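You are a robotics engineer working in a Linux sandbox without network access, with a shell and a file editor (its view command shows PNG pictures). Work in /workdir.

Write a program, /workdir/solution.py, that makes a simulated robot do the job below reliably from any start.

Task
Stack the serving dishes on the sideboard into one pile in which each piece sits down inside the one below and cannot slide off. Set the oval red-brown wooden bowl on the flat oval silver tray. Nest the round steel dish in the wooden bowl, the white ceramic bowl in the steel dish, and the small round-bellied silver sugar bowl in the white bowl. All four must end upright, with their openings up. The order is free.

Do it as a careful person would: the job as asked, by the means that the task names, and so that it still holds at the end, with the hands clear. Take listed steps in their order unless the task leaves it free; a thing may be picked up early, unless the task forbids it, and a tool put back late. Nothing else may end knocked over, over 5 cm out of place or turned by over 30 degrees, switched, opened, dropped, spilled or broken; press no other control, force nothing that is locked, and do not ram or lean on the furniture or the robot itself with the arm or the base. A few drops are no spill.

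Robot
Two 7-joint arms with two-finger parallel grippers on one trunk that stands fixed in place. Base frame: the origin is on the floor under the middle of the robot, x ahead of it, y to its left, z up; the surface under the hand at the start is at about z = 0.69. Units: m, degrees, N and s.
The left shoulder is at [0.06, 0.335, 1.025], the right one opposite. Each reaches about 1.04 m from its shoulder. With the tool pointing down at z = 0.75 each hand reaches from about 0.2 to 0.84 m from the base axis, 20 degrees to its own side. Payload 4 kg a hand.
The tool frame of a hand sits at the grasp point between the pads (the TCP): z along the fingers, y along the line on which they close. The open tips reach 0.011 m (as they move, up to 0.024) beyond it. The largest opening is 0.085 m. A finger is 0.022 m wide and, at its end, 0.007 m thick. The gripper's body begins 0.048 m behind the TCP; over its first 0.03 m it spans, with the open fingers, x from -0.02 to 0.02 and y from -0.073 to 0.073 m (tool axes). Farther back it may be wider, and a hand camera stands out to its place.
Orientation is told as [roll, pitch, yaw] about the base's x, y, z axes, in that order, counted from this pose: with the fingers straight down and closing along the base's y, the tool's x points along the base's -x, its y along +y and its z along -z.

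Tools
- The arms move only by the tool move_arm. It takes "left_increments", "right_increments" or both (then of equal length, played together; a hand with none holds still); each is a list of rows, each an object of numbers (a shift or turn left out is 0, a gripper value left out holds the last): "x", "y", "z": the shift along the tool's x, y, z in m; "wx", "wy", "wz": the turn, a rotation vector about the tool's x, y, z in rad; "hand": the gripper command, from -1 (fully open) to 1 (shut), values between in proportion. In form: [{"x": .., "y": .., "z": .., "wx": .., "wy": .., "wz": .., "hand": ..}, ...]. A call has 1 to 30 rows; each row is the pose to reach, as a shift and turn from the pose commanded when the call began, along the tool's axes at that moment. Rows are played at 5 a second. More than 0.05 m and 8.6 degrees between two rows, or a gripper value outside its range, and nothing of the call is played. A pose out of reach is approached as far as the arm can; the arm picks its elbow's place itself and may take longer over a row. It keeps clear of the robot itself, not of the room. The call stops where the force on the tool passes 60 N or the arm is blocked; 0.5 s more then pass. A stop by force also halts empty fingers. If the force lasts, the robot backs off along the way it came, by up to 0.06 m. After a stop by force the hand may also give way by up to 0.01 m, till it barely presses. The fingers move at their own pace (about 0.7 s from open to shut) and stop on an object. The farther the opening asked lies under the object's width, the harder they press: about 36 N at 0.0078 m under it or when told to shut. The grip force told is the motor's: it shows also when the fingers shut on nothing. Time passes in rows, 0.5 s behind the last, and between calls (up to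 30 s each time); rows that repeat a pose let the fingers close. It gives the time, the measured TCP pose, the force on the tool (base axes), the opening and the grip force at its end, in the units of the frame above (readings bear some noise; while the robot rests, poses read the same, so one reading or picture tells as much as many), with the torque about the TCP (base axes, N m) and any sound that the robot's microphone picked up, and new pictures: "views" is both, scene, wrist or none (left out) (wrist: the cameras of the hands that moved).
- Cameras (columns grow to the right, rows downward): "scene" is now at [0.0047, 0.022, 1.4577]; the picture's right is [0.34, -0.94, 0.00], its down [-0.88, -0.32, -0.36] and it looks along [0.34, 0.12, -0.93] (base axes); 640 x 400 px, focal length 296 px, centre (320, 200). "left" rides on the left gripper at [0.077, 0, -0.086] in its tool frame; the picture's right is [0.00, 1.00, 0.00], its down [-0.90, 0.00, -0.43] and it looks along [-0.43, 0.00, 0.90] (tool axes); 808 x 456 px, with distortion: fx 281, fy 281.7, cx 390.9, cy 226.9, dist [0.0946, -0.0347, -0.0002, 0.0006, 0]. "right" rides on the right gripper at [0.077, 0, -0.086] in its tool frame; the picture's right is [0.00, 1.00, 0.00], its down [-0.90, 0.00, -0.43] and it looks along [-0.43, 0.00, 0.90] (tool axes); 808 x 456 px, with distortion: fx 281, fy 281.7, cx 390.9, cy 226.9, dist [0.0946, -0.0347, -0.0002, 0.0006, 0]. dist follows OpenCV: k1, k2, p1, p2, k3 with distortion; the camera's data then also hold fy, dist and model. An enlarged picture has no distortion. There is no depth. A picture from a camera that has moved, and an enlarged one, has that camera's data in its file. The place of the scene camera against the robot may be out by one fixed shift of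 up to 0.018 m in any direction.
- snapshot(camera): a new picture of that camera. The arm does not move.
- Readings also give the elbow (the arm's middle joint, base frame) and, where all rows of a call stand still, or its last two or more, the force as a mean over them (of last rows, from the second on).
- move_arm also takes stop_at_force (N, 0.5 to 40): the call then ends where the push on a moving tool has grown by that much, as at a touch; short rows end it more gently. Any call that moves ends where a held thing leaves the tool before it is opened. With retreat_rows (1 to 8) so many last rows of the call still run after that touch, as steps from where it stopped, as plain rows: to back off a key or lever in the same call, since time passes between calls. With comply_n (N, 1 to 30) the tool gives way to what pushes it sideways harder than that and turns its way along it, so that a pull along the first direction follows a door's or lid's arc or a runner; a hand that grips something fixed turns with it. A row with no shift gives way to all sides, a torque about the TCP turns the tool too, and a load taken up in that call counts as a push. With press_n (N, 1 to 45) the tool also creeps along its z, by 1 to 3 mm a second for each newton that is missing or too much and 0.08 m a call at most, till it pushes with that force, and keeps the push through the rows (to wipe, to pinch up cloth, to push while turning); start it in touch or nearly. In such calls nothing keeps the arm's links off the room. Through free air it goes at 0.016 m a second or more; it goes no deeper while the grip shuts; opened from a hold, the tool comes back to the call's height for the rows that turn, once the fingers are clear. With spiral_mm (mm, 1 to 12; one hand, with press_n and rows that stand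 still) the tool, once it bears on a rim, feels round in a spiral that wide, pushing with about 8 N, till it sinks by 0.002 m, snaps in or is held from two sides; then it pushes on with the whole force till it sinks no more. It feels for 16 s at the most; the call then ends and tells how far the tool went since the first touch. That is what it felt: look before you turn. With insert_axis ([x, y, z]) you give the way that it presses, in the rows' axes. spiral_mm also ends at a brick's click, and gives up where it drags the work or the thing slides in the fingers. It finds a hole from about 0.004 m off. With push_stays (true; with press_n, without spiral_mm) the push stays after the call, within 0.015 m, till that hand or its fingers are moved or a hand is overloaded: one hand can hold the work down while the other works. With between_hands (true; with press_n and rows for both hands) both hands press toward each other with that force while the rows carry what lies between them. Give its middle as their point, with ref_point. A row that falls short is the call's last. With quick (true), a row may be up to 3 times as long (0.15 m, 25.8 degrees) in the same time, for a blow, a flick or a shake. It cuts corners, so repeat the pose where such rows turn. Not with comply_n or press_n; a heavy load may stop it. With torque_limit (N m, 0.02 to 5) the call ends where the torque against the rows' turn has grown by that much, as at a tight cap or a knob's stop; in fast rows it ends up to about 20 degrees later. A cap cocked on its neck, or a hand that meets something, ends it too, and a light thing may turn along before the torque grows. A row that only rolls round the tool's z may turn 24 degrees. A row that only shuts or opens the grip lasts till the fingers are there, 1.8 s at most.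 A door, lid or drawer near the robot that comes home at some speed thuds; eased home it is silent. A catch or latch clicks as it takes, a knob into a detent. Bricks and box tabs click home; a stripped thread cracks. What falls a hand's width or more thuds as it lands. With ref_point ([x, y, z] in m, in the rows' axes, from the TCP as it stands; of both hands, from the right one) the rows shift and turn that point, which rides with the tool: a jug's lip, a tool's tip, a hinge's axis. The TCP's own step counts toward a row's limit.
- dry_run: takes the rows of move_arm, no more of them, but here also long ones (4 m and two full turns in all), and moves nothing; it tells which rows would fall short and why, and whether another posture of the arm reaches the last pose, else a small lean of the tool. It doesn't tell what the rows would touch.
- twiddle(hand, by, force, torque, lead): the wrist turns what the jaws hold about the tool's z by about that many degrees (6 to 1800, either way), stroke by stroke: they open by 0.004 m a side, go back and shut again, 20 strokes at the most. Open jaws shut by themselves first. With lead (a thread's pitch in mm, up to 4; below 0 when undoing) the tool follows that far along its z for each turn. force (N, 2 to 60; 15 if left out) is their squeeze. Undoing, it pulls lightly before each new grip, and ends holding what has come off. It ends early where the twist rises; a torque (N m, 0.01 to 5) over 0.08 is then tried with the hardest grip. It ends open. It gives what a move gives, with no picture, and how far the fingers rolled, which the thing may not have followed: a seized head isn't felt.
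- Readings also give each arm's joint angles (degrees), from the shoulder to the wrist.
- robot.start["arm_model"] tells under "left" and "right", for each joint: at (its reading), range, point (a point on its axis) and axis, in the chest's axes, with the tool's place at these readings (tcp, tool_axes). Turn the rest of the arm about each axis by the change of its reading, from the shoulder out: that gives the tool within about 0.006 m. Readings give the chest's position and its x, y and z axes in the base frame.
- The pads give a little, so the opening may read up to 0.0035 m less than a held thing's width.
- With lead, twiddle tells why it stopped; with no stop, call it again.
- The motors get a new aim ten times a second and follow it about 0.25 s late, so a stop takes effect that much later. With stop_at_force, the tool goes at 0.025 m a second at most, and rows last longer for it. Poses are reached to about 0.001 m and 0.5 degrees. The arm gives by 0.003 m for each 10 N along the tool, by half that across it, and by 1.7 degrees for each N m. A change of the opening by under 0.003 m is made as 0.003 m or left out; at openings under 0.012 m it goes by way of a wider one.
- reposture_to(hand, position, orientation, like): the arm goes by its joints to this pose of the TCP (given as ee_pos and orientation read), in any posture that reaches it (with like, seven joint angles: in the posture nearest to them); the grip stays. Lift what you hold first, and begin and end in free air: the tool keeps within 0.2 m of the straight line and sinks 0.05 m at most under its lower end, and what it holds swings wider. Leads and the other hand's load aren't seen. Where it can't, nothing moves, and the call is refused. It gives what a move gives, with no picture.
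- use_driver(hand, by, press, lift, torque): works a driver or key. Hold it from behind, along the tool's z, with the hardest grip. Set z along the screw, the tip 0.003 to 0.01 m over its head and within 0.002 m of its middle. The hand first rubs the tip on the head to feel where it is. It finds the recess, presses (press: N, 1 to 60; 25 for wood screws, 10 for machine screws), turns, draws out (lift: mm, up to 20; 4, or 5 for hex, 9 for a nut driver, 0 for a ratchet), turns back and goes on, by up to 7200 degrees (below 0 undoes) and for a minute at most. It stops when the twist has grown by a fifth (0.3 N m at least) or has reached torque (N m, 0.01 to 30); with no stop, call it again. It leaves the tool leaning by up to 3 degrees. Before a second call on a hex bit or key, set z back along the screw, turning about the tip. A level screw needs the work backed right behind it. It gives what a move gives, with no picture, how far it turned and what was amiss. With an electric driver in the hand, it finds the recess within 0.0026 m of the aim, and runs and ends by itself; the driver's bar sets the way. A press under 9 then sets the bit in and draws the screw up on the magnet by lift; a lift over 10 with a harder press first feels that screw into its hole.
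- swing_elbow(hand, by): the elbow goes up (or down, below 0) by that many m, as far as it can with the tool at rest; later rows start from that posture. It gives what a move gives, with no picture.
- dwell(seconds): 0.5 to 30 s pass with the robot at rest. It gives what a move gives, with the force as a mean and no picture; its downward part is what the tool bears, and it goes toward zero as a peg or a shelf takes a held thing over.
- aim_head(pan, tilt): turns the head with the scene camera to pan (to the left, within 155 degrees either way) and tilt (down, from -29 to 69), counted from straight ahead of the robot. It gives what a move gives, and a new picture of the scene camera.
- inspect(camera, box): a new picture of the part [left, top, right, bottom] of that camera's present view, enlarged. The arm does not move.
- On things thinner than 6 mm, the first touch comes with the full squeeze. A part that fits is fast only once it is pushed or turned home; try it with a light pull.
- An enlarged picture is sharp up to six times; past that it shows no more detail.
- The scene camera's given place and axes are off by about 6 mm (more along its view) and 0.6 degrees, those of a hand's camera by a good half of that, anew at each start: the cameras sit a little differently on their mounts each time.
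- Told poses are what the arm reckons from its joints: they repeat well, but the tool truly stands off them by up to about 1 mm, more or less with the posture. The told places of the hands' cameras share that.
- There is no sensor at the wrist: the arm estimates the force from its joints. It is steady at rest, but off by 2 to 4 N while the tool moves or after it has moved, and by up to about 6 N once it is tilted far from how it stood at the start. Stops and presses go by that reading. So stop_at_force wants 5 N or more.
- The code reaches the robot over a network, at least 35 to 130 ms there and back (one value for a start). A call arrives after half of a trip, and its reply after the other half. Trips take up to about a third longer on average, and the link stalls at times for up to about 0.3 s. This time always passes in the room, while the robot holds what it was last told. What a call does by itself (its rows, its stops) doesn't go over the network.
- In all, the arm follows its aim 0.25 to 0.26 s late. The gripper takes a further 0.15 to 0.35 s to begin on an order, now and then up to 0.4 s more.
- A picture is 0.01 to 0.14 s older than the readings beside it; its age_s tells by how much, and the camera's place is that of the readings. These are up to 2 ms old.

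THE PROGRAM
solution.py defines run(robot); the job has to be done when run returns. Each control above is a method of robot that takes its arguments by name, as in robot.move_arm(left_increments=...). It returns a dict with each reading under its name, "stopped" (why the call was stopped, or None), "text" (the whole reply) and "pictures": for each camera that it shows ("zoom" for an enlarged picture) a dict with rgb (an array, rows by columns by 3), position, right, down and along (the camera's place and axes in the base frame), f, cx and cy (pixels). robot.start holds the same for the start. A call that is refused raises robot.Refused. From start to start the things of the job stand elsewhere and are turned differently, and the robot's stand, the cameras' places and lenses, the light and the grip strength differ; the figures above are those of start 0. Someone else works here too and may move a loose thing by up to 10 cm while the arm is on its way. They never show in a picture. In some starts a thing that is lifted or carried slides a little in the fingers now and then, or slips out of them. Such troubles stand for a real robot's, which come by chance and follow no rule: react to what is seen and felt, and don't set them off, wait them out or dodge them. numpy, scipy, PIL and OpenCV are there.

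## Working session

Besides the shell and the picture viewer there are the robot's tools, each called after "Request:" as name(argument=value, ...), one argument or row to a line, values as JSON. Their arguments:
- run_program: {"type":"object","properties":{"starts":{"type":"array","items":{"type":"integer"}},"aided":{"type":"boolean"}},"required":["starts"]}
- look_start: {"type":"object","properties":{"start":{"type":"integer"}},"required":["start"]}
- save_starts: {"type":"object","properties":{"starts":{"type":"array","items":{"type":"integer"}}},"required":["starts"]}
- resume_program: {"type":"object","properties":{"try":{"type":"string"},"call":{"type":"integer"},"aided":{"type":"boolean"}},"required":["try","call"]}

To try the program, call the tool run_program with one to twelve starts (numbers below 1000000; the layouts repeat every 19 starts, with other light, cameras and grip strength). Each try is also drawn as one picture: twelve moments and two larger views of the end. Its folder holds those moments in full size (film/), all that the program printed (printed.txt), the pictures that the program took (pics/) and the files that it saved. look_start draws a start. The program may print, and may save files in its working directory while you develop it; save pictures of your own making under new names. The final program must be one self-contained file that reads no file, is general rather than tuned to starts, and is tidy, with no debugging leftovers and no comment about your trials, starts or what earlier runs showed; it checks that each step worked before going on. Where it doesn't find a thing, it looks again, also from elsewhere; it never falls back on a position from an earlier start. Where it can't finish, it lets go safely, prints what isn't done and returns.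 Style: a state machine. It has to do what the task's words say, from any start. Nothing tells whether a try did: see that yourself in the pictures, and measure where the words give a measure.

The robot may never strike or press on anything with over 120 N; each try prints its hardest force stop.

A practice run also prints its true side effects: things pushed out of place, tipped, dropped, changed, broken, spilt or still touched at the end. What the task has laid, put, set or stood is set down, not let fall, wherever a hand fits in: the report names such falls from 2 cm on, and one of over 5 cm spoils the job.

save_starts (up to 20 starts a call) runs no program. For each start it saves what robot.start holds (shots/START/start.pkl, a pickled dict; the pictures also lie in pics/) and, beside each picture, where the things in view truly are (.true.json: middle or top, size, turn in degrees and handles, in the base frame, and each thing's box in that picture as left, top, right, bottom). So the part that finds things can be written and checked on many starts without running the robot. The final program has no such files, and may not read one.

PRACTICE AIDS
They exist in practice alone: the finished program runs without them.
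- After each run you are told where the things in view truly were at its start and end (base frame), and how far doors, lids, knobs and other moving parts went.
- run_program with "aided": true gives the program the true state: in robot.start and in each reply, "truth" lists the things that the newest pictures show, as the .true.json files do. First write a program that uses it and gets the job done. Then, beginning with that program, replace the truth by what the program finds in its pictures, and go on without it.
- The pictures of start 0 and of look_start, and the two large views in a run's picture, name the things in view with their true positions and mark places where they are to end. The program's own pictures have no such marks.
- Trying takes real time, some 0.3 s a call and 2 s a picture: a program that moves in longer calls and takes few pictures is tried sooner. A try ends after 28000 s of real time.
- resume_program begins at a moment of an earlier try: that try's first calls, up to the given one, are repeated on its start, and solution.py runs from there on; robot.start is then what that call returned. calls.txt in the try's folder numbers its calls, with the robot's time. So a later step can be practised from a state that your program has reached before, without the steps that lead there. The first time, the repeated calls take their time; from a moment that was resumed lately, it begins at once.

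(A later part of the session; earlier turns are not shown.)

View /workdir/runs/041_start131/film.png

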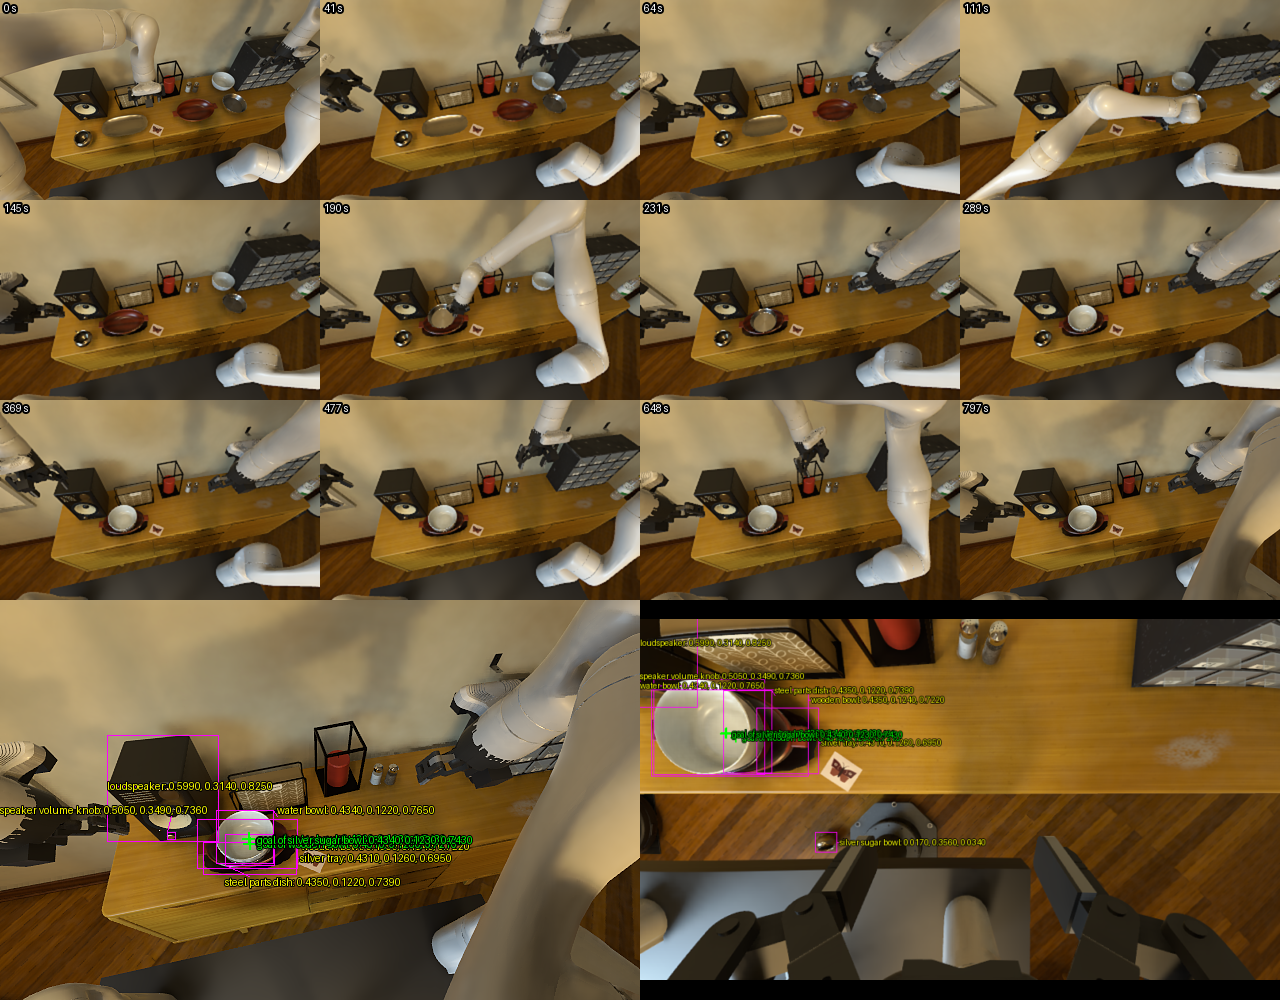

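```bash
cd /workdir && sed -n 125,185p runs/041_start131/calls.txt | cut -c1-260; ls runs/041_start131/pics | grep png | tr '\n' ' '
```

```text
125 296.3 s snapshot
126 296.6 s snapshot
127 304.6 s move_arm
128 308.0 s move_arm
129 308.1 s dry_run
130 310.2 s move_arm
131 314.0 s move_arm
132 314.2 s snapshot
133 318.3 s move_arm
134 318.4 s snapshot
135 320.4 s move_arm
136 321.9 s move_arm
137 322.0 s snapshot
138 322.2 s snapshot
139 325.0 s move_arm
140 326.7 s move_arm
141 330.7 s move_arm
142 330.9 s snapshot
143 331.1 s snapshot
144 335.5 s move_arm
145 338.6 s move_arm
146 341.0 s move_arm
147 343.9 s move_arm
148 347.0 s move_arm
149 347.1 s snapshot
150 347.3 s snapshot
151 369.1 s move_arm
152 371.0 s move_arm
153 372.9 s reposture_to
154 379.6 s move_arm
155 381.4 s move_arm
156 383.2 s reposture_to
157 385.5 s move_arm
158 385.6 s snapshot
159 388.8 s move_arm
160 388.9 s snapshot
161 391.7 s move_arm
162 391.9 s snapshot
163 394.2 s move_arm
164 394.4 s snapshot
165 398.9 s move_arm
166 399.1 s snapshot
167 401.5 s move_arm
168 401.6 s snapshot
169 404.8 s move_arm
170 404.9 s snapshot
171 407.7 s move_arm
172 407.8 s snapshot
173 410.2 s move_arm
174 410.3 s snapshot
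175 414.9 s move_arm
176 415.1 s snapshot
177 451.7 s move_arm
178 453.6 s move_arm
179 455.4 s reposture_to
180 462.1 s move_arm
181 463.9 s move_arm
182 465.8 s reposture_to
183 468.1 s move_arm
184 468.3 s snapshot
185 471.2 s move_arm
000_left.png 000_right.png 000_scene.png 008_left.png 011_left.png 013_left.png 016_left.png 018_left.png 021_right.png 024_right.png 026_right.png 029_right.png 032_right.png 042_left.png 044_left.png 048_left.png 049_right.png 052_left.png 053_right.png 055_left.png 056_right.png 063_left.png 064_right.png 071_left.png 072_right.png 080_right.png 082_right.png 085_right.png 086_left.png 089_right.png 090_left.png 092_right.png 093_left.png 096_right.png 097_left.png 103_right.png 104_left.png 112_left.png 113_right.png 120_right.png 123_right.png 126_right.png 127_left.png 129_right.png 130_left.png 133_right.png 134_left.png 136_right.png 137_left.png 143_right.png 144_left.png 152_left.png 153_right.png 160_left.png 162_left.png 166_left.png 167_right.png 171_left.png 172_right.png 179_left.png 180_right.png 189_left.png 192_left.png 194_left.png 196_left.png 198_left.png 200_right.png 202_right.png 204_right.png 207_right.png 209_right.png 218_left.png 220_left.png 222_left.png 225_left.png 227_left.png 229_right.png 231_right.png 233_right.png 235_right.png 237_right.png 246_left.png 248_left.png 250_left.png 252_left.png 255_left.png 257_right.png 259_right.png 261_right.png 263_right.png 265_right.png 274_left.png 276_left.png 278_left.png 280_left.png 282_left.png 284_right.png 287_right.png 289_right.png 291_right.png 293_right.png 302_left.png 304_left.png 306_left.png 308_left.png 310_left.png 312_right.png 314_right.png 317_right.png 319_right.png 321_right.png 
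```

```bash
cd /workdir && sed -n 1,470p solution.py
```

```text
"""Stack the serving dishes: tray, wooden bowl, steel dish, white bowl, sugar bowl.

The hand cameras find each dish by fitting its rim to the pictures. A state machine then
builds the pile from the bottom up, one dish at a time, and checks every step.
"""
from copy import copy
from dataclasses import dataclass
from enum import Enum, auto
from itertools import combinations, product

import cv2
import numpy as np
from scipy.spatial.transform import Rotation

TABLE = 0.69
UP = np.array([0.0, 0.0, 1.0])
TOOL_DOWN = np.diag([-1.0, 1.0, -1.0])
SIDE = {"left": 1.0, "right": -1.0}
FULL_OPENING, ENTRY_OPENING, EXIT_OPENING = 0.085, 0.036, 0.022
TIP = 0.024  # shut fingertips beyond the TCP
WRIST = 0.31  # middle of the wrist behind the TCP
LYING = 35  # tilt from which a dish counts as fallen over


# ---------------------------------------------------------------- dishes and poses

@dataclass(frozen=True)
class Dish:
    name: str
    colour: str
    a: float  # outer half axes of the rim
    b: float
    height: float
    profile: tuple  # how far the outside stands out from the rim, at even steps down to the foot, in mm
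    line: tuple  # a second line that shows inside: how far in from the rim and how far under it
    seat: float = 0.0  # height of the rim over the rim of the dish below, when nested
    play: tuple = (0.02, 0.02)  # how far off the middle of that dish it may sit, along and across
    lean: float = 0.0  # outward lean of fingers that pinch the wall, in degrees
    depth: float = 0.0  # how far the fingertips go below the rim
    wall: float = 0.008  # the most that the fingers' opening reads on its wall
    handles: tuple = ()  # where handles end on the x axis
    squareness: float = 2.0  # exponent of the rim's outline
    roll: float = 0.0  # how far it may roll if it topples

    @property
    def oval(self):
        return self.a != self.b

    @property
    def span(self):
        return max([self.a, *self.handles])

    def rim(self, grow=0.0, count=48):
        points = ring(1, 1, 0, count)
        points /= np.linalg.norm(points, self.squareness, axis=1, keepdims=True)
        return points * (self.a + grow, self.b + grow, 0)

    def rings(self, count):
        """The outside of the dish as rings from the rim down."""
        depths = np.linspace(0, self.height, len(self.profile))
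        return np.array([self.rim(grow / 1000, count) - depth * UP for grow, depth in zip(self.profile, depths)])


TRAY = Dish("silver tray", "metal", 0.138, 0.0683, 0.011, (0, -6), (0.001, 0.001), squareness=2.7)
WOOD = Dish("wooden bowl", "red", 0.117, 0.0775, 0.058, (0, -1, -5, -10, -14, -21, -33), (0.004, 0.002),
            seat=0.050, play=(0.028, 0.013), lean=20, depth=0.027, wall=0.0095, handles=(0.143, -0.143))
STEEL = Dish("steel dish", "metal", 0.0755, 0.0755, 0.042, (0, -3, -5, -7, -9, -11, -14), (0.0125, 0.029),
             seat=0.008, play=(0.014, 0.012), lean=19, depth=0.024)
WHITE = Dish("white bowl", "white", 0.0783, 0.0783, 0.059, (0, -0.5, -3, -6, -9, -15, -33), (0.003, 0.001),
             seat=0.031, lean=14, depth=0.026)
SUGAR = Dish("sugar bowl", "dark", 0.0365, 0.0365, 0.077, (0, 2, 7, 8, 3, -3, -11), (0.003, 0.009),
             seat=0.024, lean=-16, depth=0.023, wall=0.016, handles=(0.067,), roll=0.08)
PILE = (TRAY, WOOD, STEEL, WHITE, SUGAR)
NEXT = dict(zip(PILE, PILE[1:]))


@dataclass(frozen=True)
class Pose:
    """A place and three axes. For a dish: the middle of its rim, with z out of the opening."""
    p: np.ndarray
    R: np.ndarray

    def __matmul__(self, other):
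        return Pose(self.p + self.R @ other.p, self.R @ other.R)

    def inverse(self):
        return Pose(-self.R.T @ self.p, self.R.T)

    def shifted(self, by):
        return Pose(self.p + by, self.R)

    def place(self, points):
        return points @ self.R.T + self.p

    @property
    def yaw(self):
        return np.degrees(np.arctan2(self.R[1, 0] - self.R[0, 1], self.R[0, 0] + self.R[1, 1]))

    @property
    def tilt(self):
        return np.degrees(np.arccos(np.clip(self.R[2, 2], -1, 1)))


def other(hand):
    return "left" if hand == "right" else "right"


def turn(axes, degrees):
    return Rotation.from_euler(axes, degrees, degrees=True).as_matrix()


def wrapped(degrees, period=360):
    return (degrees + period / 2) % period - period / 2


def between(first, last, share):
    change = Rotation.from_matrix(last.R @ first.R.T).as_rotvec()
    return Pose(first.p + share * (last.p - first.p), Rotation.from_rotvec(share * change).as_matrix() @ first.R)


def apart(first, last):
    """Distance (m) and angle (degrees) between two poses."""
    return np.linalg.norm(last.p - first.p), np.degrees(Rotation.from_matrix(last.R @ first.R.T).magnitude())


def aside(first, last):
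    """Distance between two poses as seen from above."""
    return np.linalg.norm((last.p - first.p)[:2])


def level(p, yaw=0.0):
    return Pose(np.asarray(p, float), turn("z", yaw))


def ring(a, b, z=0.0, count=48):
    t = np.linspace(0, 2 * np.pi, count, endpoint=False)
    return np.c_[a * np.cos(t), b * np.sin(t), np.full(count, z)]


def unit(vectors):
    return vectors / np.linalg.norm(vectors, axis=-1, keepdims=True)


def outward(outline):
    """Unit normals of a level, closed outline."""
    return unit(np.cross(np.roll(outline, -1, 0) - np.roll(outline, 1, 0), UP))


def body(dish, count=24):
    """Points on the outside of a dish, in its own frame."""
    return dish.rings(count)[::min(3, len(dish.profile) - 1)].reshape(-1, 3)


def handles(dish):
    """Points on a dish's flat tabs or on its loop of a handle."""
    ys, zs = ((-0.018, 0, 0.018), (-0.004,)) if dish.oval else ((0,), (-0.015, -0.035))
    return np.array([[x, y, z] for end in dish.handles for x in np.linspace(end, 0.85 * end, 3)
                     for y in ys for z in zs]).reshape(-1, 3)


# ---------------------------------------------------------------- seeing

SURE, LIKELY, FAINT = 1.12, 0.8, 0.52  # qualities of a sighting

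# Straight edges on one half of the open hand that its camera sees, end to end, in the tool frame
HAND_EDGES = np.reshape([
    11.5, 43.7, 4.8, 11.5, 43.7, -27.6,      -10.7, 42.7, 5.1, -10.7, 42.6, -26.7,
    11.4, 48.9, 4.8, 11.4, 49.0, -27.2,      6.8, 42.5, 9.6, -5.3, 42.6, 9.8,
    11.5, 43.8, -27.7, 11.4, 48.4, -27.8,    7.4, 44.3, -27.8, 7.4, 48.0, -27.5,
    13.9, 33.4, -45.2, 13.9, 26.0, -53.9,    12.4, 1.2, -52.4, 12.4, 7.7, -50.7,
    12.4, 8.2, -50.7, 12.4, 15.0, -50.7,     12.3, 14.8, -50.8, 12.4, 14.8, -53.0], (-1, 2, 3)) / 1000


def ramp(value, zero, one):
    return np.clip((value - zero) / (one - zero), 0, 1)


def packed(image):
    """An image with values from -1 to 1, in one byte each."""
    return np.rint(127 * np.clip(image, -1, 1) + 128).astype(np.uint8)


def unpacked(image):
    return (image.astype(np.float32) - 128) / 127


def sample(image, pixels):
    """The values of a packed image at some pixels; zero outside it."""
    return unpacked(cv2.remap(image, pixels, None, cv2.INTER_LINEAR, borderValue=(128, 128, 128)))


def colour_classes(log):
    """How well each pixel of a logarithmic picture fits each colour, from 0 to 1."""
    r, g, b = cv2.split(cv2.GaussianBlur(log, (0, 0), 1.0))
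    red, yellow = r - g, g - b
    table = ramp(yellow, 0.55, 0.8) * ramp(red, 0.62, 0.52)
    table_light = float(np.average(g, weights=table * np.exp(2 * g) + 1))
    return {"shaded": 1 - table,
            "red": ramp(red, 0.38, 0.52) * ramp(red - yellow, -0.35, -0.1),
            "metal": ramp(yellow, 0.8, 0.6) * ramp(red, 0.42, 0.3) * ramp(g, 2.9, 3.4),
            "white": ramp(red + yellow, 0.5, 0.3) * ramp(g, 4.3, 4.8),
            "dark": ramp(g - table_light, -0.3, -0.65)}


def edge_field(log, blur):
    """Edge direction as a double angle; its length is near 1 on the crest of an edge."""
    smooth = cv2.GaussianBlur(log, (0, 0), blur)
    gx, gy = (cv2.Scharr(smooth, -1, *order, scale=1 / 32) for order in ((1, 0), (0, 1)))
    xx, yy, xy = ((first * second).sum(2) for first, second in ((gx, gx), (gy, gy), (gx, gy)))
    strength = np.sqrt(xx + yy) + 1e-6
    crest = cv2.dilate(strength, np.ones((5, 5), np.uint8)) + 0.03 / (1 + blur)
    return np.dstack([xx - yy, 2 * xy]) / (strength * crest)[..., None]


class View:
    """One picture of a hand camera, as packed images of its tones, colours, edges and of what no hand hides."""

    def __init__(self, picture, hidden_by):
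        self.origin = np.array(picture["position"], float)
        self.axes = np.array([picture["right"], picture["down"], picture["along"]], float)
        self.focal = np.array([picture["f"], picture.get("fy", picture["f"])], np.float32)
        self.centre = np.array([picture["cx"], picture["cy"]], np.float32)
        self.dist = [float(k) for k in picture.get("dist", [0] * 5)]
        log = np.log(cv2.GaussianBlur(picture["rgb"].astype(np.float32), (0, 0), 0.7) + 12)
        self.tones = packed((log - 4.1) / 1.6)
        self.colours = {name: packed(image) for name, image in colour_classes(log).items()}
        self.edges = [packed(edge_field(log, blur)) for blur in (0.6, 2.0)]
        self.clear = packed(np.ones(log.shape[:2]))
        self.clear = self.clear_of(hidden_by, 6)

    def blurred(self):
        """The view with coarse edges alone, for a dish so near that small errors of its shape look large."""
        view = copy(self)
        view.edges = [self.edges[1]] * 2
        return view

    def local(self, points):
        return (points - self.origin) @ self.axes.T

    def lens(self, local):
        """Pixels of points in the camera's axes; those that it can't see land far outside."""
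        local = local.astype(np.float32)
        depth = np.maximum(local[..., 2], 1e-3)
        x, y = local[..., 0] / depth, local[..., 1] / depth
        k1, k2, p1, p2, k3 = self.dist
        r2 = np.minimum(x * x + y * y, 3.0)
        gain = 1 + r2 * (k1 + r2 * (k2 + r2 * k3))
        bent = np.stack([x * gain + 2 * p1 * x * y + p2 * (r2 + 2 * x * x),
                         y * gain + p1 * (r2 + 2 * y * y) + 2 * p2 * x * y], -1)
        return np.clip(bent * self.focal + self.centre, -4000, 4000)

    def project(self, points):
        return self.lens(self.local(points))

    def remount(self, mount):
        """Correct the camera's place by a shift and a turn along its own axes."""
        self.origin = self.origin + mount[:3] @ self.axes
        self.axes = Rotation.from_rotvec(mount[3:]).as_matrix().T @ self.axes

    def features(self):
        """Rays in the camera's axes, and descriptors, of distinct spots in the picture."""
        grey = cv2.createCLAHE(2.0, (6, 4)).apply(self.tones.mean(2).astype(np.uint8))
        finder = cv2.SIFT_create(2000, contrastThreshold=0.02)
        spots, descriptors = finder.detectAndCompute(grey, self.clear - packed(0))
        if len(spots) < 2:
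            return None
        bent = (np.array([spot.pt for spot in spots]) - 0.25 - self.centre) / self.focal
        flat = cv2.undistortPoints(bent[:, None], np.eye(3), np.array(self.dist))[:, 0]
        rays = np.c_[flat, np.ones(len(flat))]
        return rays / np.linalg.norm(rays, axis=1, keepdims=True), descriptors

    def clear_of(self, bodies, margin):
        """The clear part of the picture, less what some convex bodies cover."""
        covered = np.zeros_like(self.clear)
        for points in bodies:
            ahead = points[self.local(points)[:, 2] > 0.01]
            if len(ahead) > 2:
                cv2.fillConvexPoly(covered, cv2.convexHull(self.project(ahead).round().astype(np.int32)), 1)
        return np.where(cv2.dilate(covered, np.ones((2 * margin + 1,) * 2, np.uint8)), packed(0), self.clear)

    def bare_wood(self):
        """A packed image of where the sideboard's top shows."""
        wooden = (unpacked(self.colours["shaded"]) < 0.5) & (unpacked(self.clear) > 0)
        green = unpacked(self.tones[..., 1])
        bright = green > (np.median(green[wooden]) - 0.28 if wooden.any() else 1)
        return cv2.erode(packed(wooden & bright), np.ones((5, 5), np.uint8))


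def along_edge(field, pixels, ahead):
    """Near 1 where an edge of the picture runs from each pixel toward the one ahead of it."""
    dx, dy = np.moveaxis(ahead - pixels, -1, 0)
    value = sample(field, pixels)
    return (value[..., 0] * (dy * dy - dx * dx) - value[..., 1] * 2 * dx * dy) / (dx * dx + dy * dy + 1e-9)


def climb(merit, rounds, count):
    """The best six numbers near zero, by cross-entropy search; merit(tries, coarse) rates many at once."""
    rng = np.random.default_rng(0)
    mean, root = np.zeros(6), np.eye(6)
    for done in range(rounds):
        tries = mean + rng.standard_normal((count, 6)) @ root.T
        best = tries[np.argsort(-merit(tries, done < rounds // 3))[:count // 12]]
        root = np.linalg.cholesky((best - mean).T @ (best - mean) / len(best) + 1e-5 * np.eye(6))
        mean = best.mean(0)
    return mean


def mount_from_scene(views):
    """A camera's error on its mount and the doubt that is left: rays to the same spot from two views must meet."""
    doubt = np.array([0.0025] * 3 + [0.005] * 3)
    found = [(view, *features) for view in views if (features := view.features())]
    pairs = []
    for (first, rays1, described1), (second, rays2, described2) in combinations(found, 2):
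        matches = [(m.queryIdx, m.trainIdx) for m, runner_up in cv2.BFMatcher().knnMatch(described1, described2, k=2)
                   if m.distance < 0.8 * runner_up.distance]
        if matches:
            i, j = np.transpose(matches)
            pairs.append((first, second, rays1[i], rays2[j]))

    def misses(mount):
        R = Rotation.from_rotvec(mount[3:]).as_matrix()
        parts = [[]]
        for first, second, rays1, rays2 in pairs:
            base = second.origin - first.origin + mount[:3] @ (second.axes - first.axes)
            rays1, rays2 = rays1 @ R.T @ first.axes, rays2 @ R.T @ second.axes
            normal1, normal2 = np.cross(base, rays1), np.cross(base, rays2)
            parts.append((normal1 * rays2).sum(1) / np.sqrt((normal1 ** 2 + normal2 ** 2).sum(1)) * first.focal[0])
        return np.concatenate(parts)

    miss = misses(np.zeros(6))
    slope = np.stack([misses(step) - miss for step in np.diag(doubt)], 1)
    x = np.zeros(6)
    for tolerance in np.geomspace(3, 0.6, 25):
        weight = np.exp(-0.5 * ((miss + slope @ x) / tolerance) ** 2) / (3 * tolerance ** 2)
        covariance = np.linalg.inv(slope.T @ (slope * weight[:, None]) + np.eye(6))
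        x = -covariance @ slope.T @ (weight * miss)
    return x * doubt, doubt[:, None] * np.linalg.cholesky(covariance)


def mount_error(views, tool):
    """Sharpen that with the edges of the open hand, which stand still in the views; tool belongs to the last."""
    mount, doubt = mount_from_scene(views)
    ends = np.concatenate([HAND_EDGES, HAND_EDGES * (1, -1, 1)])
    points = views[-1].local(tool.place(np.linspace(ends[:, 0], ends[:, 1], 8)))
    fields = np.mean([view.edges for view in views], 0).round().astype(np.uint8)

    def merit(tries, coarse):
        mounts = mount + 3 * tries @ doubt.T
        seen = (points - mounts[:, None, None, :3]) @ Rotation.from_rotvec(mounts[:, 3:]).as_matrix()[:, None]
        pixels = views[-1].lens(seen)
        here, ahead = (part.reshape(len(tries), -1, 2) for part in (pixels[:, :-1], pixels[:, 1:]))
        return along_edge(fields[int(coarse)], here, ahead).mean(1) - 0.01 * (tries ** 2).sum(1)

    return mount + 3 * doubt @ climb(merit, 15, 1500)


def box(xs, ys, zs):
    return np.array([[x, y, z] for x in xs for y in ys for z in zs])


def finger_parts(opening):
    """Convex parts of the hand that its own camera sees, in the tool frame."""
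    half = opening / 2
    parts = [box((-0.02, 0.02), (-0.03, 0.03), (-0.1, -0.062))]
    for s in (1, -1):
        parts.append(box((-0.012, 0.012), (s * half, s * (half + 0.01)), (-0.03, TIP - 0.15 * opening)))
        parts.append(np.vstack([box((-0.016, 0.016), (s * half, s * (half + 0.027)), (-0.03,)),
                                box((-0.018, 0.018), (s * 0.4 * half, s * 0.065), (-0.07,))]))
    return parts


class Probe:
    """Reads one view along curves that are given in a dish's frame, for many poses of the dish at once."""

    def __init__(self, view, clear, p, R, coarse):
        self.view, self.clear, self.edges = view, clear, view.edges[coarse]
        self.origins, self.axes = view.local(p)[:, None], (view.axes @ R).transpose(0, 2, 1)
        self.eyes = ((view.origin - p)[:, None] @ R)[:, 0]

    def pixels(self, points):
        return self.view.lens(points @ self.axes + self.origins)

    def seen(self, pixels):
        return sample(self.clear, pixels).mean(1)

    def on_edge(self, pixels, ahead):
        return (along_edge(self.edges, pixels, ahead) * sample(self.clear, pixels)).mean(1)

    def on_ring(self, pixels):
        return self.on_edge(pixels, pixels + np.roll(pixels, 1, 1) - np.roll(pixels, -1, 1))

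    def coloured(self, colour, points):
        pixels = self.pixels(points)
        return ((sample(self.view.colours[colour], pixels) - 0.5) * sample(self.clear, pixels)).mean(1)

    def tone(self, pixels):
        """The mean brightness of the pixels that show."""
        clear = sample(self.clear, pixels)
        return (sample(self.view.tones, pixels).mean(2) * clear).sum(1) / (clear.sum(1) + 1)


def belly_cues(probe):
    """What one view says for the outline of the sugar bowl's belly, and how much of that shows."""
    half_axes, middle, circle = np.array([0.0448, 0.0448, 0.037]), -0.0365 * UP, ring(1, 1, 0, 40)
    sight = ((probe.eyes - middle) / half_axes)[:, None]
    sine = np.minimum(1 / np.linalg.norm(sight, axis=2, keepdims=True), 0.9)
    sight, across = unit(sight), unit(np.cross(sight, (0.001, 0, 1)))
    around_sight = circle[:, :1] * across + circle[:, 1:2] * np.cross(sight, across)
    pixels = probe.pixels(middle + half_axes * (sine * sight + np.sqrt(1 - sine ** 2) * around_sight))
    return 1.35 * probe.on_ring(pixels), probe.seen(pixels)


def sugar_cues(probe):
    """The same for all of it, standing or lying: its belly, its foot, and its bright rim round the dark mouth."""
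    evidence, seen = belly_cues(probe)
    rim, mouth, foot = (probe.pixels(ring(radius, radius, z, 40))
                        for radius, z in ((0.036, 0), (0.018, 0), (0.023, -0.0755)))
    facing = np.clip(unit(probe.eyes)[:, 2], 0, 0.7)
    contrast = (probe.tone(rim) - probe.tone(mouth)) * probe.seen(rim) * ramp(facing, 0.1, 0.35)
    return evidence + (0.63 + facing) * probe.on_ring(rim) + 0.45 * probe.on_ring(foot) + 0.72 * contrast, seen


def peaks(p, merit, keep, spacing):
    """The indices of the best few of some points that lie well apart as seen from above."""
    found = []
    for _ in range(keep):
        found.append(merit.argmax())
        merit = np.where(np.linalg.norm((p - p[found[-1]])[:, :2], axis=1) < spacing, -np.inf, merit)
    return found


class Fit:
    """Rates poses of one dish against some views, leaving out what other things hide."""

    def __init__(self, dish, views, hidden_by=(), colour=None, in_hand=False):
        self.dish, self.views, self.colour = dish, views, colour or dish.colour
        self.cues = sugar_cues if dish is SUGAR and not in_hand else self.rim_cues
        self.clear = [view.clear_of(hidden_by, 2) for view in views]
        self.rings = dish.rings(40).astype(np.float32)
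        self.normals = outward(self.rings[0])
        self.mouth = dish.rim(-0.01, 40)
        self.line = dish.rim(-dish.line[0], 40) - dish.line[1] * UP

    def silhouette(self, eyes):
        """For each eye, given in the dish's frame, the outermost point that it sees on each meridian."""
        out = (self.rings * self.normals).sum(2) - (eyes @ self.normals.T)[:, None]
        down = np.maximum(eyes[:, 2, None] - self.rings[:, 0, 2], 0.001)
        return self.rings[(out / down[..., None]).argmax(1), np.arange(len(self.normals))]

    def rim_cues(self, probe):
        """What one view says for a dish that opens upward: its outline, its rim and the colours within and without."""
        outline = self.silhouette(probe.eyes)
        pixels = probe.pixels(outline)
        evidence = 0.7 * probe.on_edge(pixels, probe.pixels(outline + 0.002 * np.cross(UP, self.normals)))
        evidence += 0.35 * (probe.on_ring(probe.pixels(self.rings[0])) + probe.on_ring(probe.pixels(self.line)))
        for weight, points in ((0.7, self.mouth[::2]), (0.3, 0.5 * self.rings[0, ::5]),
                               (-0.5, (outline + 0.007 * self.normals)[:, 1::2])):
            evidence += weight * probe.coloured(self.colour, points)
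        return evidence, probe.seen(pixels)

    def rate(self, cues, p, R, coarse):
        """Per pose, the evidence for it and the number of whole outlines that the views show."""
        return np.sum([cues(Probe(view, clear, p, R, coarse)) for view, clear in zip(self.views, self.clear)], 0)

    def refine(self, start, spread, frame=None, rounds=12, count=400):
        """Best pose near start; spread is the doubt about its shift (m) and turn (degrees) in a frame."""
        frame = frame or level(start.p)

        def poses(tries):
            steps = tries * spread
```

```bash
cd /workdir && sed -n 470,900p solution.py
```

```text
            steps = tries * spread
            R = Rotation.from_rotvec(steps[:, 3:] @ frame.R.T, degrees=True).as_matrix()
            return frame.place(steps[:, :3]) + R @ (start.p - frame.p), R @ start.R

        def merit(tries, coarse):
            evidence, seen = self.rate(self.cues, *poses(tries), coarse)
            return evidence / max(np.median(seen), 1) - 0.01 * (tries ** 2).sum(1)

        p, R = poses(climb(merit, rounds, count)[None])
        evidence, seen = self.rate(self.cues, p, R, False)
        pose = Pose(p[0], R[0])
        if not self.dish.oval:
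            pose = Pose(pose.p, pose.R @ turn("z", -(start.inverse() @ pose).yaw))
        return Sighting(pose, evidence[0] / max(seen[0], 0.3), seen[0])

    def face_handle(self, pose):
        """The pose turned so that its x axis lies along the handle, which stands out from what is beside it."""
        turned = [pose @ level(np.zeros(3), yaw) for yaw in range(0, 360, 3)]
        if pose.tilt > LYING:  # it has rolled till the handle is underneath
            return min(turned, key=lambda each: each.R[2, 0])
        spoke = np.array([[0.051, 0, -0.011], [0.057, 0, -0.012], [0.063, 0, -0.017], [0.065, 0, -0.025]])
        contrast, seen = 0, 0.5
        for view, clear in zip(self.views, self.clear):
            lines = [view.project(np.array([each.place(spoke + (0, side, 0)) for each in turned]))
                     for side in (0, -0.008, 0.008)]
            middle, left, right = (sample(view.tones, px) for px in lines)
            visible = np.min([sample(clear, px) for px in lines], 0)
            ridge = np.sqrt(np.maximum(((middle - left) * (middle - right)).sum(2), 0))
            contrast += (np.minimum(ridge, 0.375) * visible).mean(1)
            seen += visible.mean(1)
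        return turned[np.argmax(contrast / seen)]

    def search(self, height, low, high, keep=3):
        """The likeliest level poses with the rim at this height, between two corners (x, y)."""
        dish = self.dish
        step = dish.b / 8
        xy = np.mgrid[low[0]:high[0]:step, low[1]:high[1]:step].reshape(2, -1).T
        p = np.c_[xy, np.full(len(xy), height)]
        within, around = ring(0.75 * dish.b, 0.75 * dish.b, 0, 8), ring(dish.a + 0.02, dish.a + 0.02, 0, 8)
        tint, seen = np.zeros(len(p)), np.ones(len(p))
        for view, clear in zip(self.views, self.clear):
            colour = packed((unpacked(view.colours[self.colour]) - 0.5) * unpacked(clear))
            for part in np.array_split(np.arange(len(p)), 1 + len(p) // 20000):
                inner, outer = view.project(p[part, None] + within), view.project(p[part, None] + around)
                tint[part] += (sample(colour, inner) - 0.7 * sample(colour, outer)).mean(1)
                seen[part] += sample(clear, inner).mean(1)
        p = p[np.argsort(-tint / seen)[:1500]]
        yaws = np.arange(0, 180, 10) if dish.oval else [0]
        ratings = [self.rate(self.cues, p, turn("z", yaw)[None], True) for yaw in yaws]
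        merit = np.array([evidence / (seen + 0.5) for evidence, seen in ratings])
        return [level(p[i], yaws[merit[:, i].argmax()]) for i in peaks(p, merit.max(0), keep, 0.6 * dish.b)]

    def search_belly(self, low, high):
        """Level poses of the sugar bowl with the belly where it likely is, however the bowl lies."""
        grid = np.mgrid[low[0]:high[0]:0.006, low[1]:high[1]:0.006, 0:0.06:0.016]
        p = grid.reshape(3, -1).T + (TABLE + SUGAR.height) * UP
        parts = np.array_split(p, 1 + len(p) // 3000)
        evidence, seen = np.hstack([self.rate(belly_cues, part, np.eye(3)[None], True) for part in parts])
        return [level(p[i]) for i in peaks(p, evidence / (seen + 0.5), 6, 0.03)]

    def topple(self, upright):
        """The best pose of a dish that leans or lies about where an upright pose has it."""
        tilt, rise = (55, 0) if self.dish is SUGAR else (28, 0.012)
        down = self.dish.height / 2 * UP
        middle, spread = upright.p - down + rise * UP, np.repeat([0.007, 10], 3)
        starts = [Pose(middle, Rotation.from_rotvec(axis, degrees=True).as_matrix() @ upright.R) @ level(down)
                  for axis in ring(tilt, tilt, 0, 12)]
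        rough = [self.refine(start, spread, level(middle), rounds=9, count=200) for start in starts]
        return self.refine(max(rough, key=lambda each: each.support).pose, 0.4 * spread)


@dataclass(frozen=True)
class Sighting:
    pose: Pose
    quality: float
    seen: float

    @property
    def support(self):
        """Above zero where the views speak for the pose, below where they speak against it."""
        return (self.quality - LIKELY) * self.seen


# ---------------------------------------------------------------- what is in the way

CELL = 0.005
CORNER = np.array([0.0, -1.0])
GRID = np.mgrid[0:0.9:CELL, -1.0:1.0:CELL].transpose(1, 2, 0)
LEVELS = np.arange(0, 0.33, 0.01)


def cells(points):
    index = np.rint((points[..., :2] - CORNER) / CELL).astype(int)
    return np.clip(index[..., 0], 0, GRID.shape[0] - 1), np.clip(index[..., 1], 0, GRID.shape[1] - 1)


def distance_to(mask):
    return cv2.distanceTransform((~mask).astype(np.uint8), cv2.DIST_L2, 5).clip(0, 1000) * CELL


def footprint(dish, pose):
    mask = np.zeros(GRID.shape[:2], np.uint8)
    cv2.fillConvexPoly(mask, cv2.convexHull(np.stack(cells(pose.place(body(dish)))[::-1], 1).astype(np.int32)), 1)
    for point in np.transpose(cells(pose.place(handles(dish)))):
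        cv2.circle(mask, (int(point[1]), int(point[0])), 1, 1, -1)
    return mask > 0


def top_of(dish, pose):
    return pose.place(body(dish))[:, 2].max() - TABLE


def carve(bounds, views, poses):
    """Lower the bounds on the clutter's height: where a camera sees bare wood, the air before it is free."""
    for view in views:
        bare = view.bare_wood()
        for height in LEVELS:
            free = sample(bare, view.project(np.dstack([GRID, np.full(bounds.shape, TABLE + height)]))) > 0.5
            bounds[free] = np.minimum(bounds[free], height)
    for dish, pose in poses.items():
        distance = distance_to(footprint(dish, pose))
        bounds[(distance == 0) | (distance < 0.04) & (bounds < top_of(dish, pose) + 0.025)] = 0
    bounds[(bounds < 0.055) | (GRID[..., 0] < min(pose.p[0] for pose in poses.values()))] = 0


def solid(bounds, poses):
    """The clutter's heights, with open frames and narrow gaps filled, except round the dishes, and with no specks."""
    filled = cv2.morphologyEx(bounds, cv2.MORPH_CLOSE, np.ones((27, 27), np.uint8))
    near_dish = distance_to(np.any([footprint(dish, pose) for dish, pose in poses.items()], 0)) < 0.02
    return cv2.morphologyEx(np.where(near_dish, bounds, filled), cv2.MORPH_OPEN, np.ones((3, 3), np.uint8))


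class Room:
    """The clutter and the dishes that stay put, as obstacles."""

    def __init__(self, clutter, poses):
        self.heights = walls = clutter
        self.carry_floor = np.full(clutter.shape, TABLE + 0.022)
        for dish, pose in poses.items():
            mask, top = footprint(dish, pose), top_of(dish, pose)
            self.heights = np.maximum(self.heights, mask * top)
            walls = np.maximum(walls, (mask & (distance_to(~mask) <= 2 * CELL)) * top)
            ramp_up = TABLE + top + 0.018 - 2 * np.maximum(distance_to(mask) - 0.03, 0)
            self.carry_floor = np.maximum(self.carry_floor, ramp_up)
        self.gaps = np.array([distance_to(walls > height) - distance_to(walls <= height) for height in LEVELS])

    def crowding(self, points, margin=0.022, power=2):
        """How badly each set of points cuts into a margin round the obstacles, or into the sideboard."""
        height = points[..., 2] - TABLE - 0.004
        layer = np.clip(height // LEVELS[1], 0, len(LEVELS) - 1).astype(int)
        beside = 1 - self.gaps[(layer, *cells(points))] / margin
        return (np.maximum(beside, 0) ** power + np.maximum(-height / 0.002, 0) ** 2).sum(-1)

    def shortfall(self, points):
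        """How far each set of points has to rise to pass well over everything near it."""
        roof = cv2.dilate(self.heights.astype(np.float32), np.ones((11, 11), np.uint8))
        return np.maximum(TABLE + roof[cells(points)] + 0.025 - points[..., 2], 0).max(-1)

    def is_free(self, dish, pose):
        """Whether nothing stands under a dish."""
        return not self.heights[footprint(dish, pose)].any()

    def free_spot(self, dish, near, front, span):
        """A roomy place for a dish close to a point, behind x = front and within span along y, or None."""
        room = np.minimum(distance_to(self.heights > 0) - dish.span, 0.05)
        cost = np.linalg.norm(GRID - near[:2], axis=2) - 8 * room
        cost[(room < 0) | (GRID[..., 0] < front) | (GRID[..., 1] < span[0]) | (GRID[..., 1] > span[1])] = np.inf
        best = np.unravel_index(cost.argmin(), cost.shape)
        return np.r_[GRID[best], TABLE + dish.height] if np.isfinite(cost[best]) else None


# ---------------------------------------------------------------- planning

def hand_points(opening):
    """Points on the outside of a hand with its camera, its back block and its wrist, in the tool frame."""
    half = opening / 2
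    return np.vstack([box((-0.011, 0.011), (-half - 0.007, 0, half + 0.007), (TIP,)),
                      box((-0.015, 0.015), (-half - 0.025, half + 0.025), (-0.025,)),
                      box((-0.02, 0.02), (-0.073, 0.073), (-0.052,)),
                      box((-0.056, 0.065, 0.1), (-0.02, 0.02), (-0.08,)),
                      box((-0.056,), (-0.02, 0.02), (-0.123,)),
                      box((0.045, 0.075), (-0.052, 0, 0.052), (-0.14,)),
                      ring(0.042, 0.042, -0.085, 8), ring(0.045, 0.045, -0.18, 8), ring(0.055, 0.055, -0.3, 8)])


def grasps(dish, slants):
    """Tool poses in the dish's frame that pinch its wall, slanted along it, each with a cost for a poor hold."""
    wall = dish.rim(-0.002, 24)
    for (point, normal), flip, slant in product(zip(wall, outward(wall)), (0, 180), slants):
        if all(point[0] * np.sign(end) < 0.55 * dish.a for end in dish.handles):
            heading = np.degrees(np.arctan2(-normal[0], normal[1]))
            R = turn("xz", (-dish.lean, heading)) @ turn("zy", (flip, slant)) @ TOOL_DOWN
            tool = Pose(point + R[:, 2] * (dish.depth * np.cos(np.radians(slant)) - TIP), R)
            yield tool, 50 * abs(np.cross(point, normal)[2]) + (slant / 25) ** 2


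def backed(tool, by):
    return tool.shifted(-by * tool.R[:, 2])


def shoulder(hand):
    return np.array([0.06, SIDE[hand] * 0.335, 1.025])


def wrist_twist(hand, tool):
    """The tool's yaw as the middle of the wrist's range and the twist away from that, in degrees."""
    out = tool.p - shoulder(hand)
    middle = 0.85 * np.degrees(np.arctan2(out[1], out[0])) + SIDE[hand] * 127
    return middle, wrapped(Pose(tool.p, tool.R @ TOOL_DOWN).yaw - middle)


def swing(hand, first, last):
    """The turn about the vertical from one tool pose to another, the way round that the wrist allows."""
    return sum(wrist_twist(hand, last)) - sum(wrist_twist(hand, first))


def stretch(hand, wrists):
    """Cost of places of the wrist that are far from its shoulder or close to either shoulder."""
    own, far = (np.linalg.norm(wrists - shoulder(each), axis=-1) for each in (hand, other(hand)))
    return 6 * np.maximum(np.max([(own - 0.65) / 0.085, (0.34 - own) / 0.1, (0.24 - far) / 0.11], 0), 0) ** 3


def strain(hand, tool):
    """Cost of a pose that lies near the limits of the arm."""
    return stretch(hand, backed(tool, WRIST).p) + (max(abs(wrist_twist(hand, tool)[1]) - 110, 0) / 30) ** 2


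def flight(hand, start, goal, room, opening):
    """Waypoints for an empty hand: up as far as needed, across, and straight down."""
    angle = swing(hand, start, goal)
    unswung = Pose(goal.p, turn("z", -angle) @ goal.R)
    shares = np.linspace(0, 1, 16)
    poses = [Pose(pose.p, turn("z", share * angle) @ pose.R) for share in shares
             for pose in [between(start, unswung, share)]]
    points = hand_points(opening)
    needed = np.array([pose.p[2] for pose in poses]) + room.shortfall(np.array([pose.place(points) for pose in poses]))
    heights = (needed - 0.04 * np.maximum(abs(np.subtract.outer(range(16), range(16))) - 1, 0)).max(1)
    heights = np.minimum(heights, max(needed.max(), start.p[2], goal.p[2]))
    return [pose.shifted((height - pose.p[2]) * UP) for pose, height in zip(poses, heights)] + [goal]


def haul(hand, dish, start, target, held, room, front):
    """Cost and tool waypoints of a low carry round the clutter, ending level above the target."""
    grip = held.inverse()
    angle = swing(hand, start @ grip, target @ grip)
    legs = [(0, 1, 9), (1, 2, 22), (2, 3, 4)]  # away, across while turning, and in
    shares = np.concatenate([np.linspace(first, last, count, endpoint=False) for first, last, count in legs] + [[3]])
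    turned, unswung = np.clip(shares - 1, 0, 1), level(start.p, target.yaw - angle)
    frames = [Pose(np.zeros(3), turn("z", share * angle) @ between(start, unswung, share).R) for share in turned]
    outline, bottom = np.vstack([dish.rim(0, 20), handles(dish)]), body(dish, 12)[12:]
    shapes = np.array([frame.place(np.vstack([outline, bottom, grip.place(hand_points(0.01))])) for frame in frames])

    def detours(radii, count):
        return [np.zeros(3)] + [point for radius in radii for point in ring(radius, radius, 0, count)]

    corners = np.array([[start.p, start.p + out, target.p + back, target.p]
                        for out, back in product(detours((0.04, 0.09, 0.15, 0.22), 16), detours((0.05,), 8))])
    blend = np.maximum(1 - abs(shares[:, None] - np.arange(4)), 0)
    paths = blend @ corners
    foot = room.carry_floor[cells(paths[:, :, None] + shapes[:, :len(outline)])].max(2)
    paths[..., 2] = foot - shapes[:, :len(outline) + len(bottom), 2].min(1)
    turning = 0.1 * np.radians(abs(angle) + start.tilt) * np.diff(turned)
    steps = np.linalg.norm(np.diff(paths, axis=1), axis=2) + turning
    over_edge = np.maximum(front + dish.roll - paths[..., 0], 0) / 0.03
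    burden = 1 + 100 * room.crowding(paths[:, :, None] + shapes, 0.04, 4) + 10 * (foot - TABLE) + over_edge ** 2
    wrists = paths + [frame.place(backed(grip, WRIST).p) for frame in frames]
    costs = (steps * burden[:, 1:]).sum(1) + stretch(hand, wrists[:, 1:-1]).max(1)
    best = costs.argmin()
    return costs[best], [frame.shifted(p) @ grip for frame, p in zip(frames, paths[best])]


# ---------------------------------------------------------------- moving

def paced(start, waypoints, step):
    """Rows along the waypoints that start and end softly and lie at most step apart."""
    poses = [start, *waypoints]
    most_angle = min(8.0, 250 * step)
    efforts = [max(distance / step, angle / most_angle, 1e-6) for distance, angle in map(apart, poses, waypoints)]
    marks = np.r_[0, np.cumsum(efforts)]
    count = int(np.ceil(marks[-1] * np.pi / 2))
    places = np.interp(marks[-1] * (1 - np.cos(np.pi * np.arange(1, count + 1) / count)) / 2, marks, range(len(poses)))
    return [between(poses[i], poses[i + 1], place - i) for place in places for i in [min(int(place), len(poses) - 2)]]


class Arms:
    """Moves the hands through poses in the base frame and keeps the newest readings."""

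    def __init__(self, robot):
        self.robot = robot
        self.readings = dict(robot.start)

    def call(self, control, **arguments):
        reply = getattr(self.robot, control)(**arguments)
        self.readings.update(reply)
        return reply

    def tool(self, hand):
        return Pose(np.array(self.readings[hand + "_ee_pos"], float),
                    turn("xyz", self.readings[hand + "_orientation"]) @ TOOL_DOWN)

    def opening(self, hand):
        return self.readings[hand + "_grip_width"]

    def holding(self, hand):
        return self.opening(hand) > 0.001 and self.readings[hand + "_grip_force"] > 8

    def rows(self, hand, poses):
        back, before, rows = self.tool(hand).inverse(), np.zeros(3), []
        for pose in poses:
            step = back @ pose
            spin = Rotation.from_matrix(step.R).as_rotvec()
            long_way = spin * (1 - 2 * np.pi / max(np.linalg.norm(spin), 1e-9))
            before = min(spin, long_way, key=lambda option: np.linalg.norm(option - before))
            rows.append(dict(zip(("x", "y", "z", "wx", "wy", "wz"), map(float, [*step.p, *before]))))
        return {hand + "_increments": rows}

    def move(self, hand, waypoints, step=0.045, guard=None):
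        """Go through the waypoints. True if the last one was reached without a stop."""
        poses = paced(self.tool(hand), waypoints, step)
        options = {"stop_at_force": guard} if guard else {}
        for first in range(0, len(poses), 30):
            part = poses[first:first + 30]
            reply = self.call("move_arm", **self.rows(hand, part), **options)
            distance, angle = apart(self.tool(hand), part[-1])
            if reply["stopped"] or distance > 0.006 or angle > 3:
                return False
        return True

    def can_reach(self, hand, waypoints):
        chosen = [waypoints[i] for i in np.unique(np.linspace(0, len(waypoints) - 1, 30).round().astype(int))]
        try:
            return "short" not in self.robot.dry_run(**self.rows(hand, chosen))["text"]
        except self.robot.Refused:
            return False

    def grip(self, hand, opening):
        order = float(np.clip(1 - 2 * opening / FULL_OPENING, -1, 1))
        self.call("move_arm", **{hand + "_increments": [{"hand": order}] * 3})


# ---------------------------------------------------------------- the job

LOOKOUTS = [((0.46, 0.16, 1.08), (15, 14, -28)), ((0.30, 0.30, 1.05), (0, -12, 10)),
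            ((0.40, 0.55, 1.08), (-15, 8, 50)), ((0.42, 0.36, 1.05), (0, 25, 85)),
            ((0.31, 0.30, 1.09), (0, 20, 180))]  # for the left hand; it rests at the last
SWEEP_SHIFTS = [(0, 0, 0), (0.04, 0.08, 0), (-0.02, 0.05, 0.04)]  # to look from elsewhere after a sweep in vain
ELBOW_OUT = [-45, 26, -80, 87, 24, 88, 148]
SEARCH_AREA = (0.15, -0.9), (0.78, 0.85)
MOST_SETBACKS, MOST_GRIPS, MOST_LEGS = 20, 20, 10


def lookout(hand, position, angles):
    side = SIDE[hand]
    return Pose(np.multiply(position, (1, side, 1)), turn("xyz", np.multiply(angles, (side, 1, side))) @ TOOL_DOWN)


def around(pose, reach):
    return pose.p[:2] - reach, pose.p[:2] + reach


def piled_height(dish):
    return TABLE + TRAY.height + sum(each.seat for each in PILE[:PILE.index(dish) + 1])


def stands_at(pose, height):
    return abs(pose.p[2] - height) < 0.009 and pose.tilt < 10


def nested(dish, pose, base_pose, leeway):
    """Whether a dish sits upright and all the way down in the one below."""
    offset = level(base_pose.p, base_pose.yaw).inverse().place(pose.p)[:2]
    centred = np.linalg.norm(offset / dish.play) < leeway
    aligned = not dish.oval or abs(wrapped(pose.yaw - base_pose.yaw, 180)) < 8 * leeway
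    return centred and aligned and stands_at(pose, base_pose.p[2] + dish.seat)


def settled(fit, start):
    """Fit a dish that stands somewhere: level at a usual height, unless another pose fits much better."""
    anyhow = (0.006, 0.006, 0.005, 6, 6, 5)
    if start.tilt > LYING:
        return fit.refine(start, anyhow)
    height = min(TABLE + fit.dish.height, piled_height(fit.dish), key=lambda usual: abs(usual - start.p[2]))
    flat = fit.refine(level([*start.p[:2], height], start.yaw), (0.006, 0.006, 0, 0, 0, 5), rounds=9, count=200)
    if flat.quality > SURE and stands_at(start, TABLE + fit.dish.height):
        return flat
    free = fit.refine(start, anyhow)
    return free if free.quality > flat.quality + 0.2 and not stands_at(free.pose, height) else flat


class State(Enum):
    GET_READY = auto()
    SWEEP = auto()
    SURVEY = auto()
    CHOOSE = auto()
    REACH = auto()
    GRIP = auto()
    CARRY = auto()
    LOWER = auto()
    PUT_BACK = auto()
    TURN_UPRIGHT = auto()
    SET_DOWN = auto()
    RELEASE = auto()
    GIVE_UP = auto()
    END = auto()


# Where to go from a state in which the robot refuses a call; from all others, to GIVE_UP
WAY_OUT = {State.REACH: State.RELEASE, State.GRIP: State.RELEASE, State.CARRY: State.SET_DOWN,
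           State.LOWER: State.SET_DOWN, State.TURN_UPRIGHT: State.SET_DOWN, State.SET_DOWN: State.RELEASE,
           State.GIVE_UP: State.END}


@dataclass
class Errand:
    """One dish on its way into its base, or, with no base, to some other place."""
    dish: Dish
    base: Dish
    hand: str
    pinched: Pose  # the dish in the tool's frame, as planned
    origin: Pose
    target: Pose
    legs: int = 0
    hitches: int = 0

    def __post_init__(self):
        self.lodged = self.pinched  # the same after its last slide
        self.held = self.pinched  # the same as last seen

    def tool_at(self, pose):
        return pose @ self.held.inverse()
```

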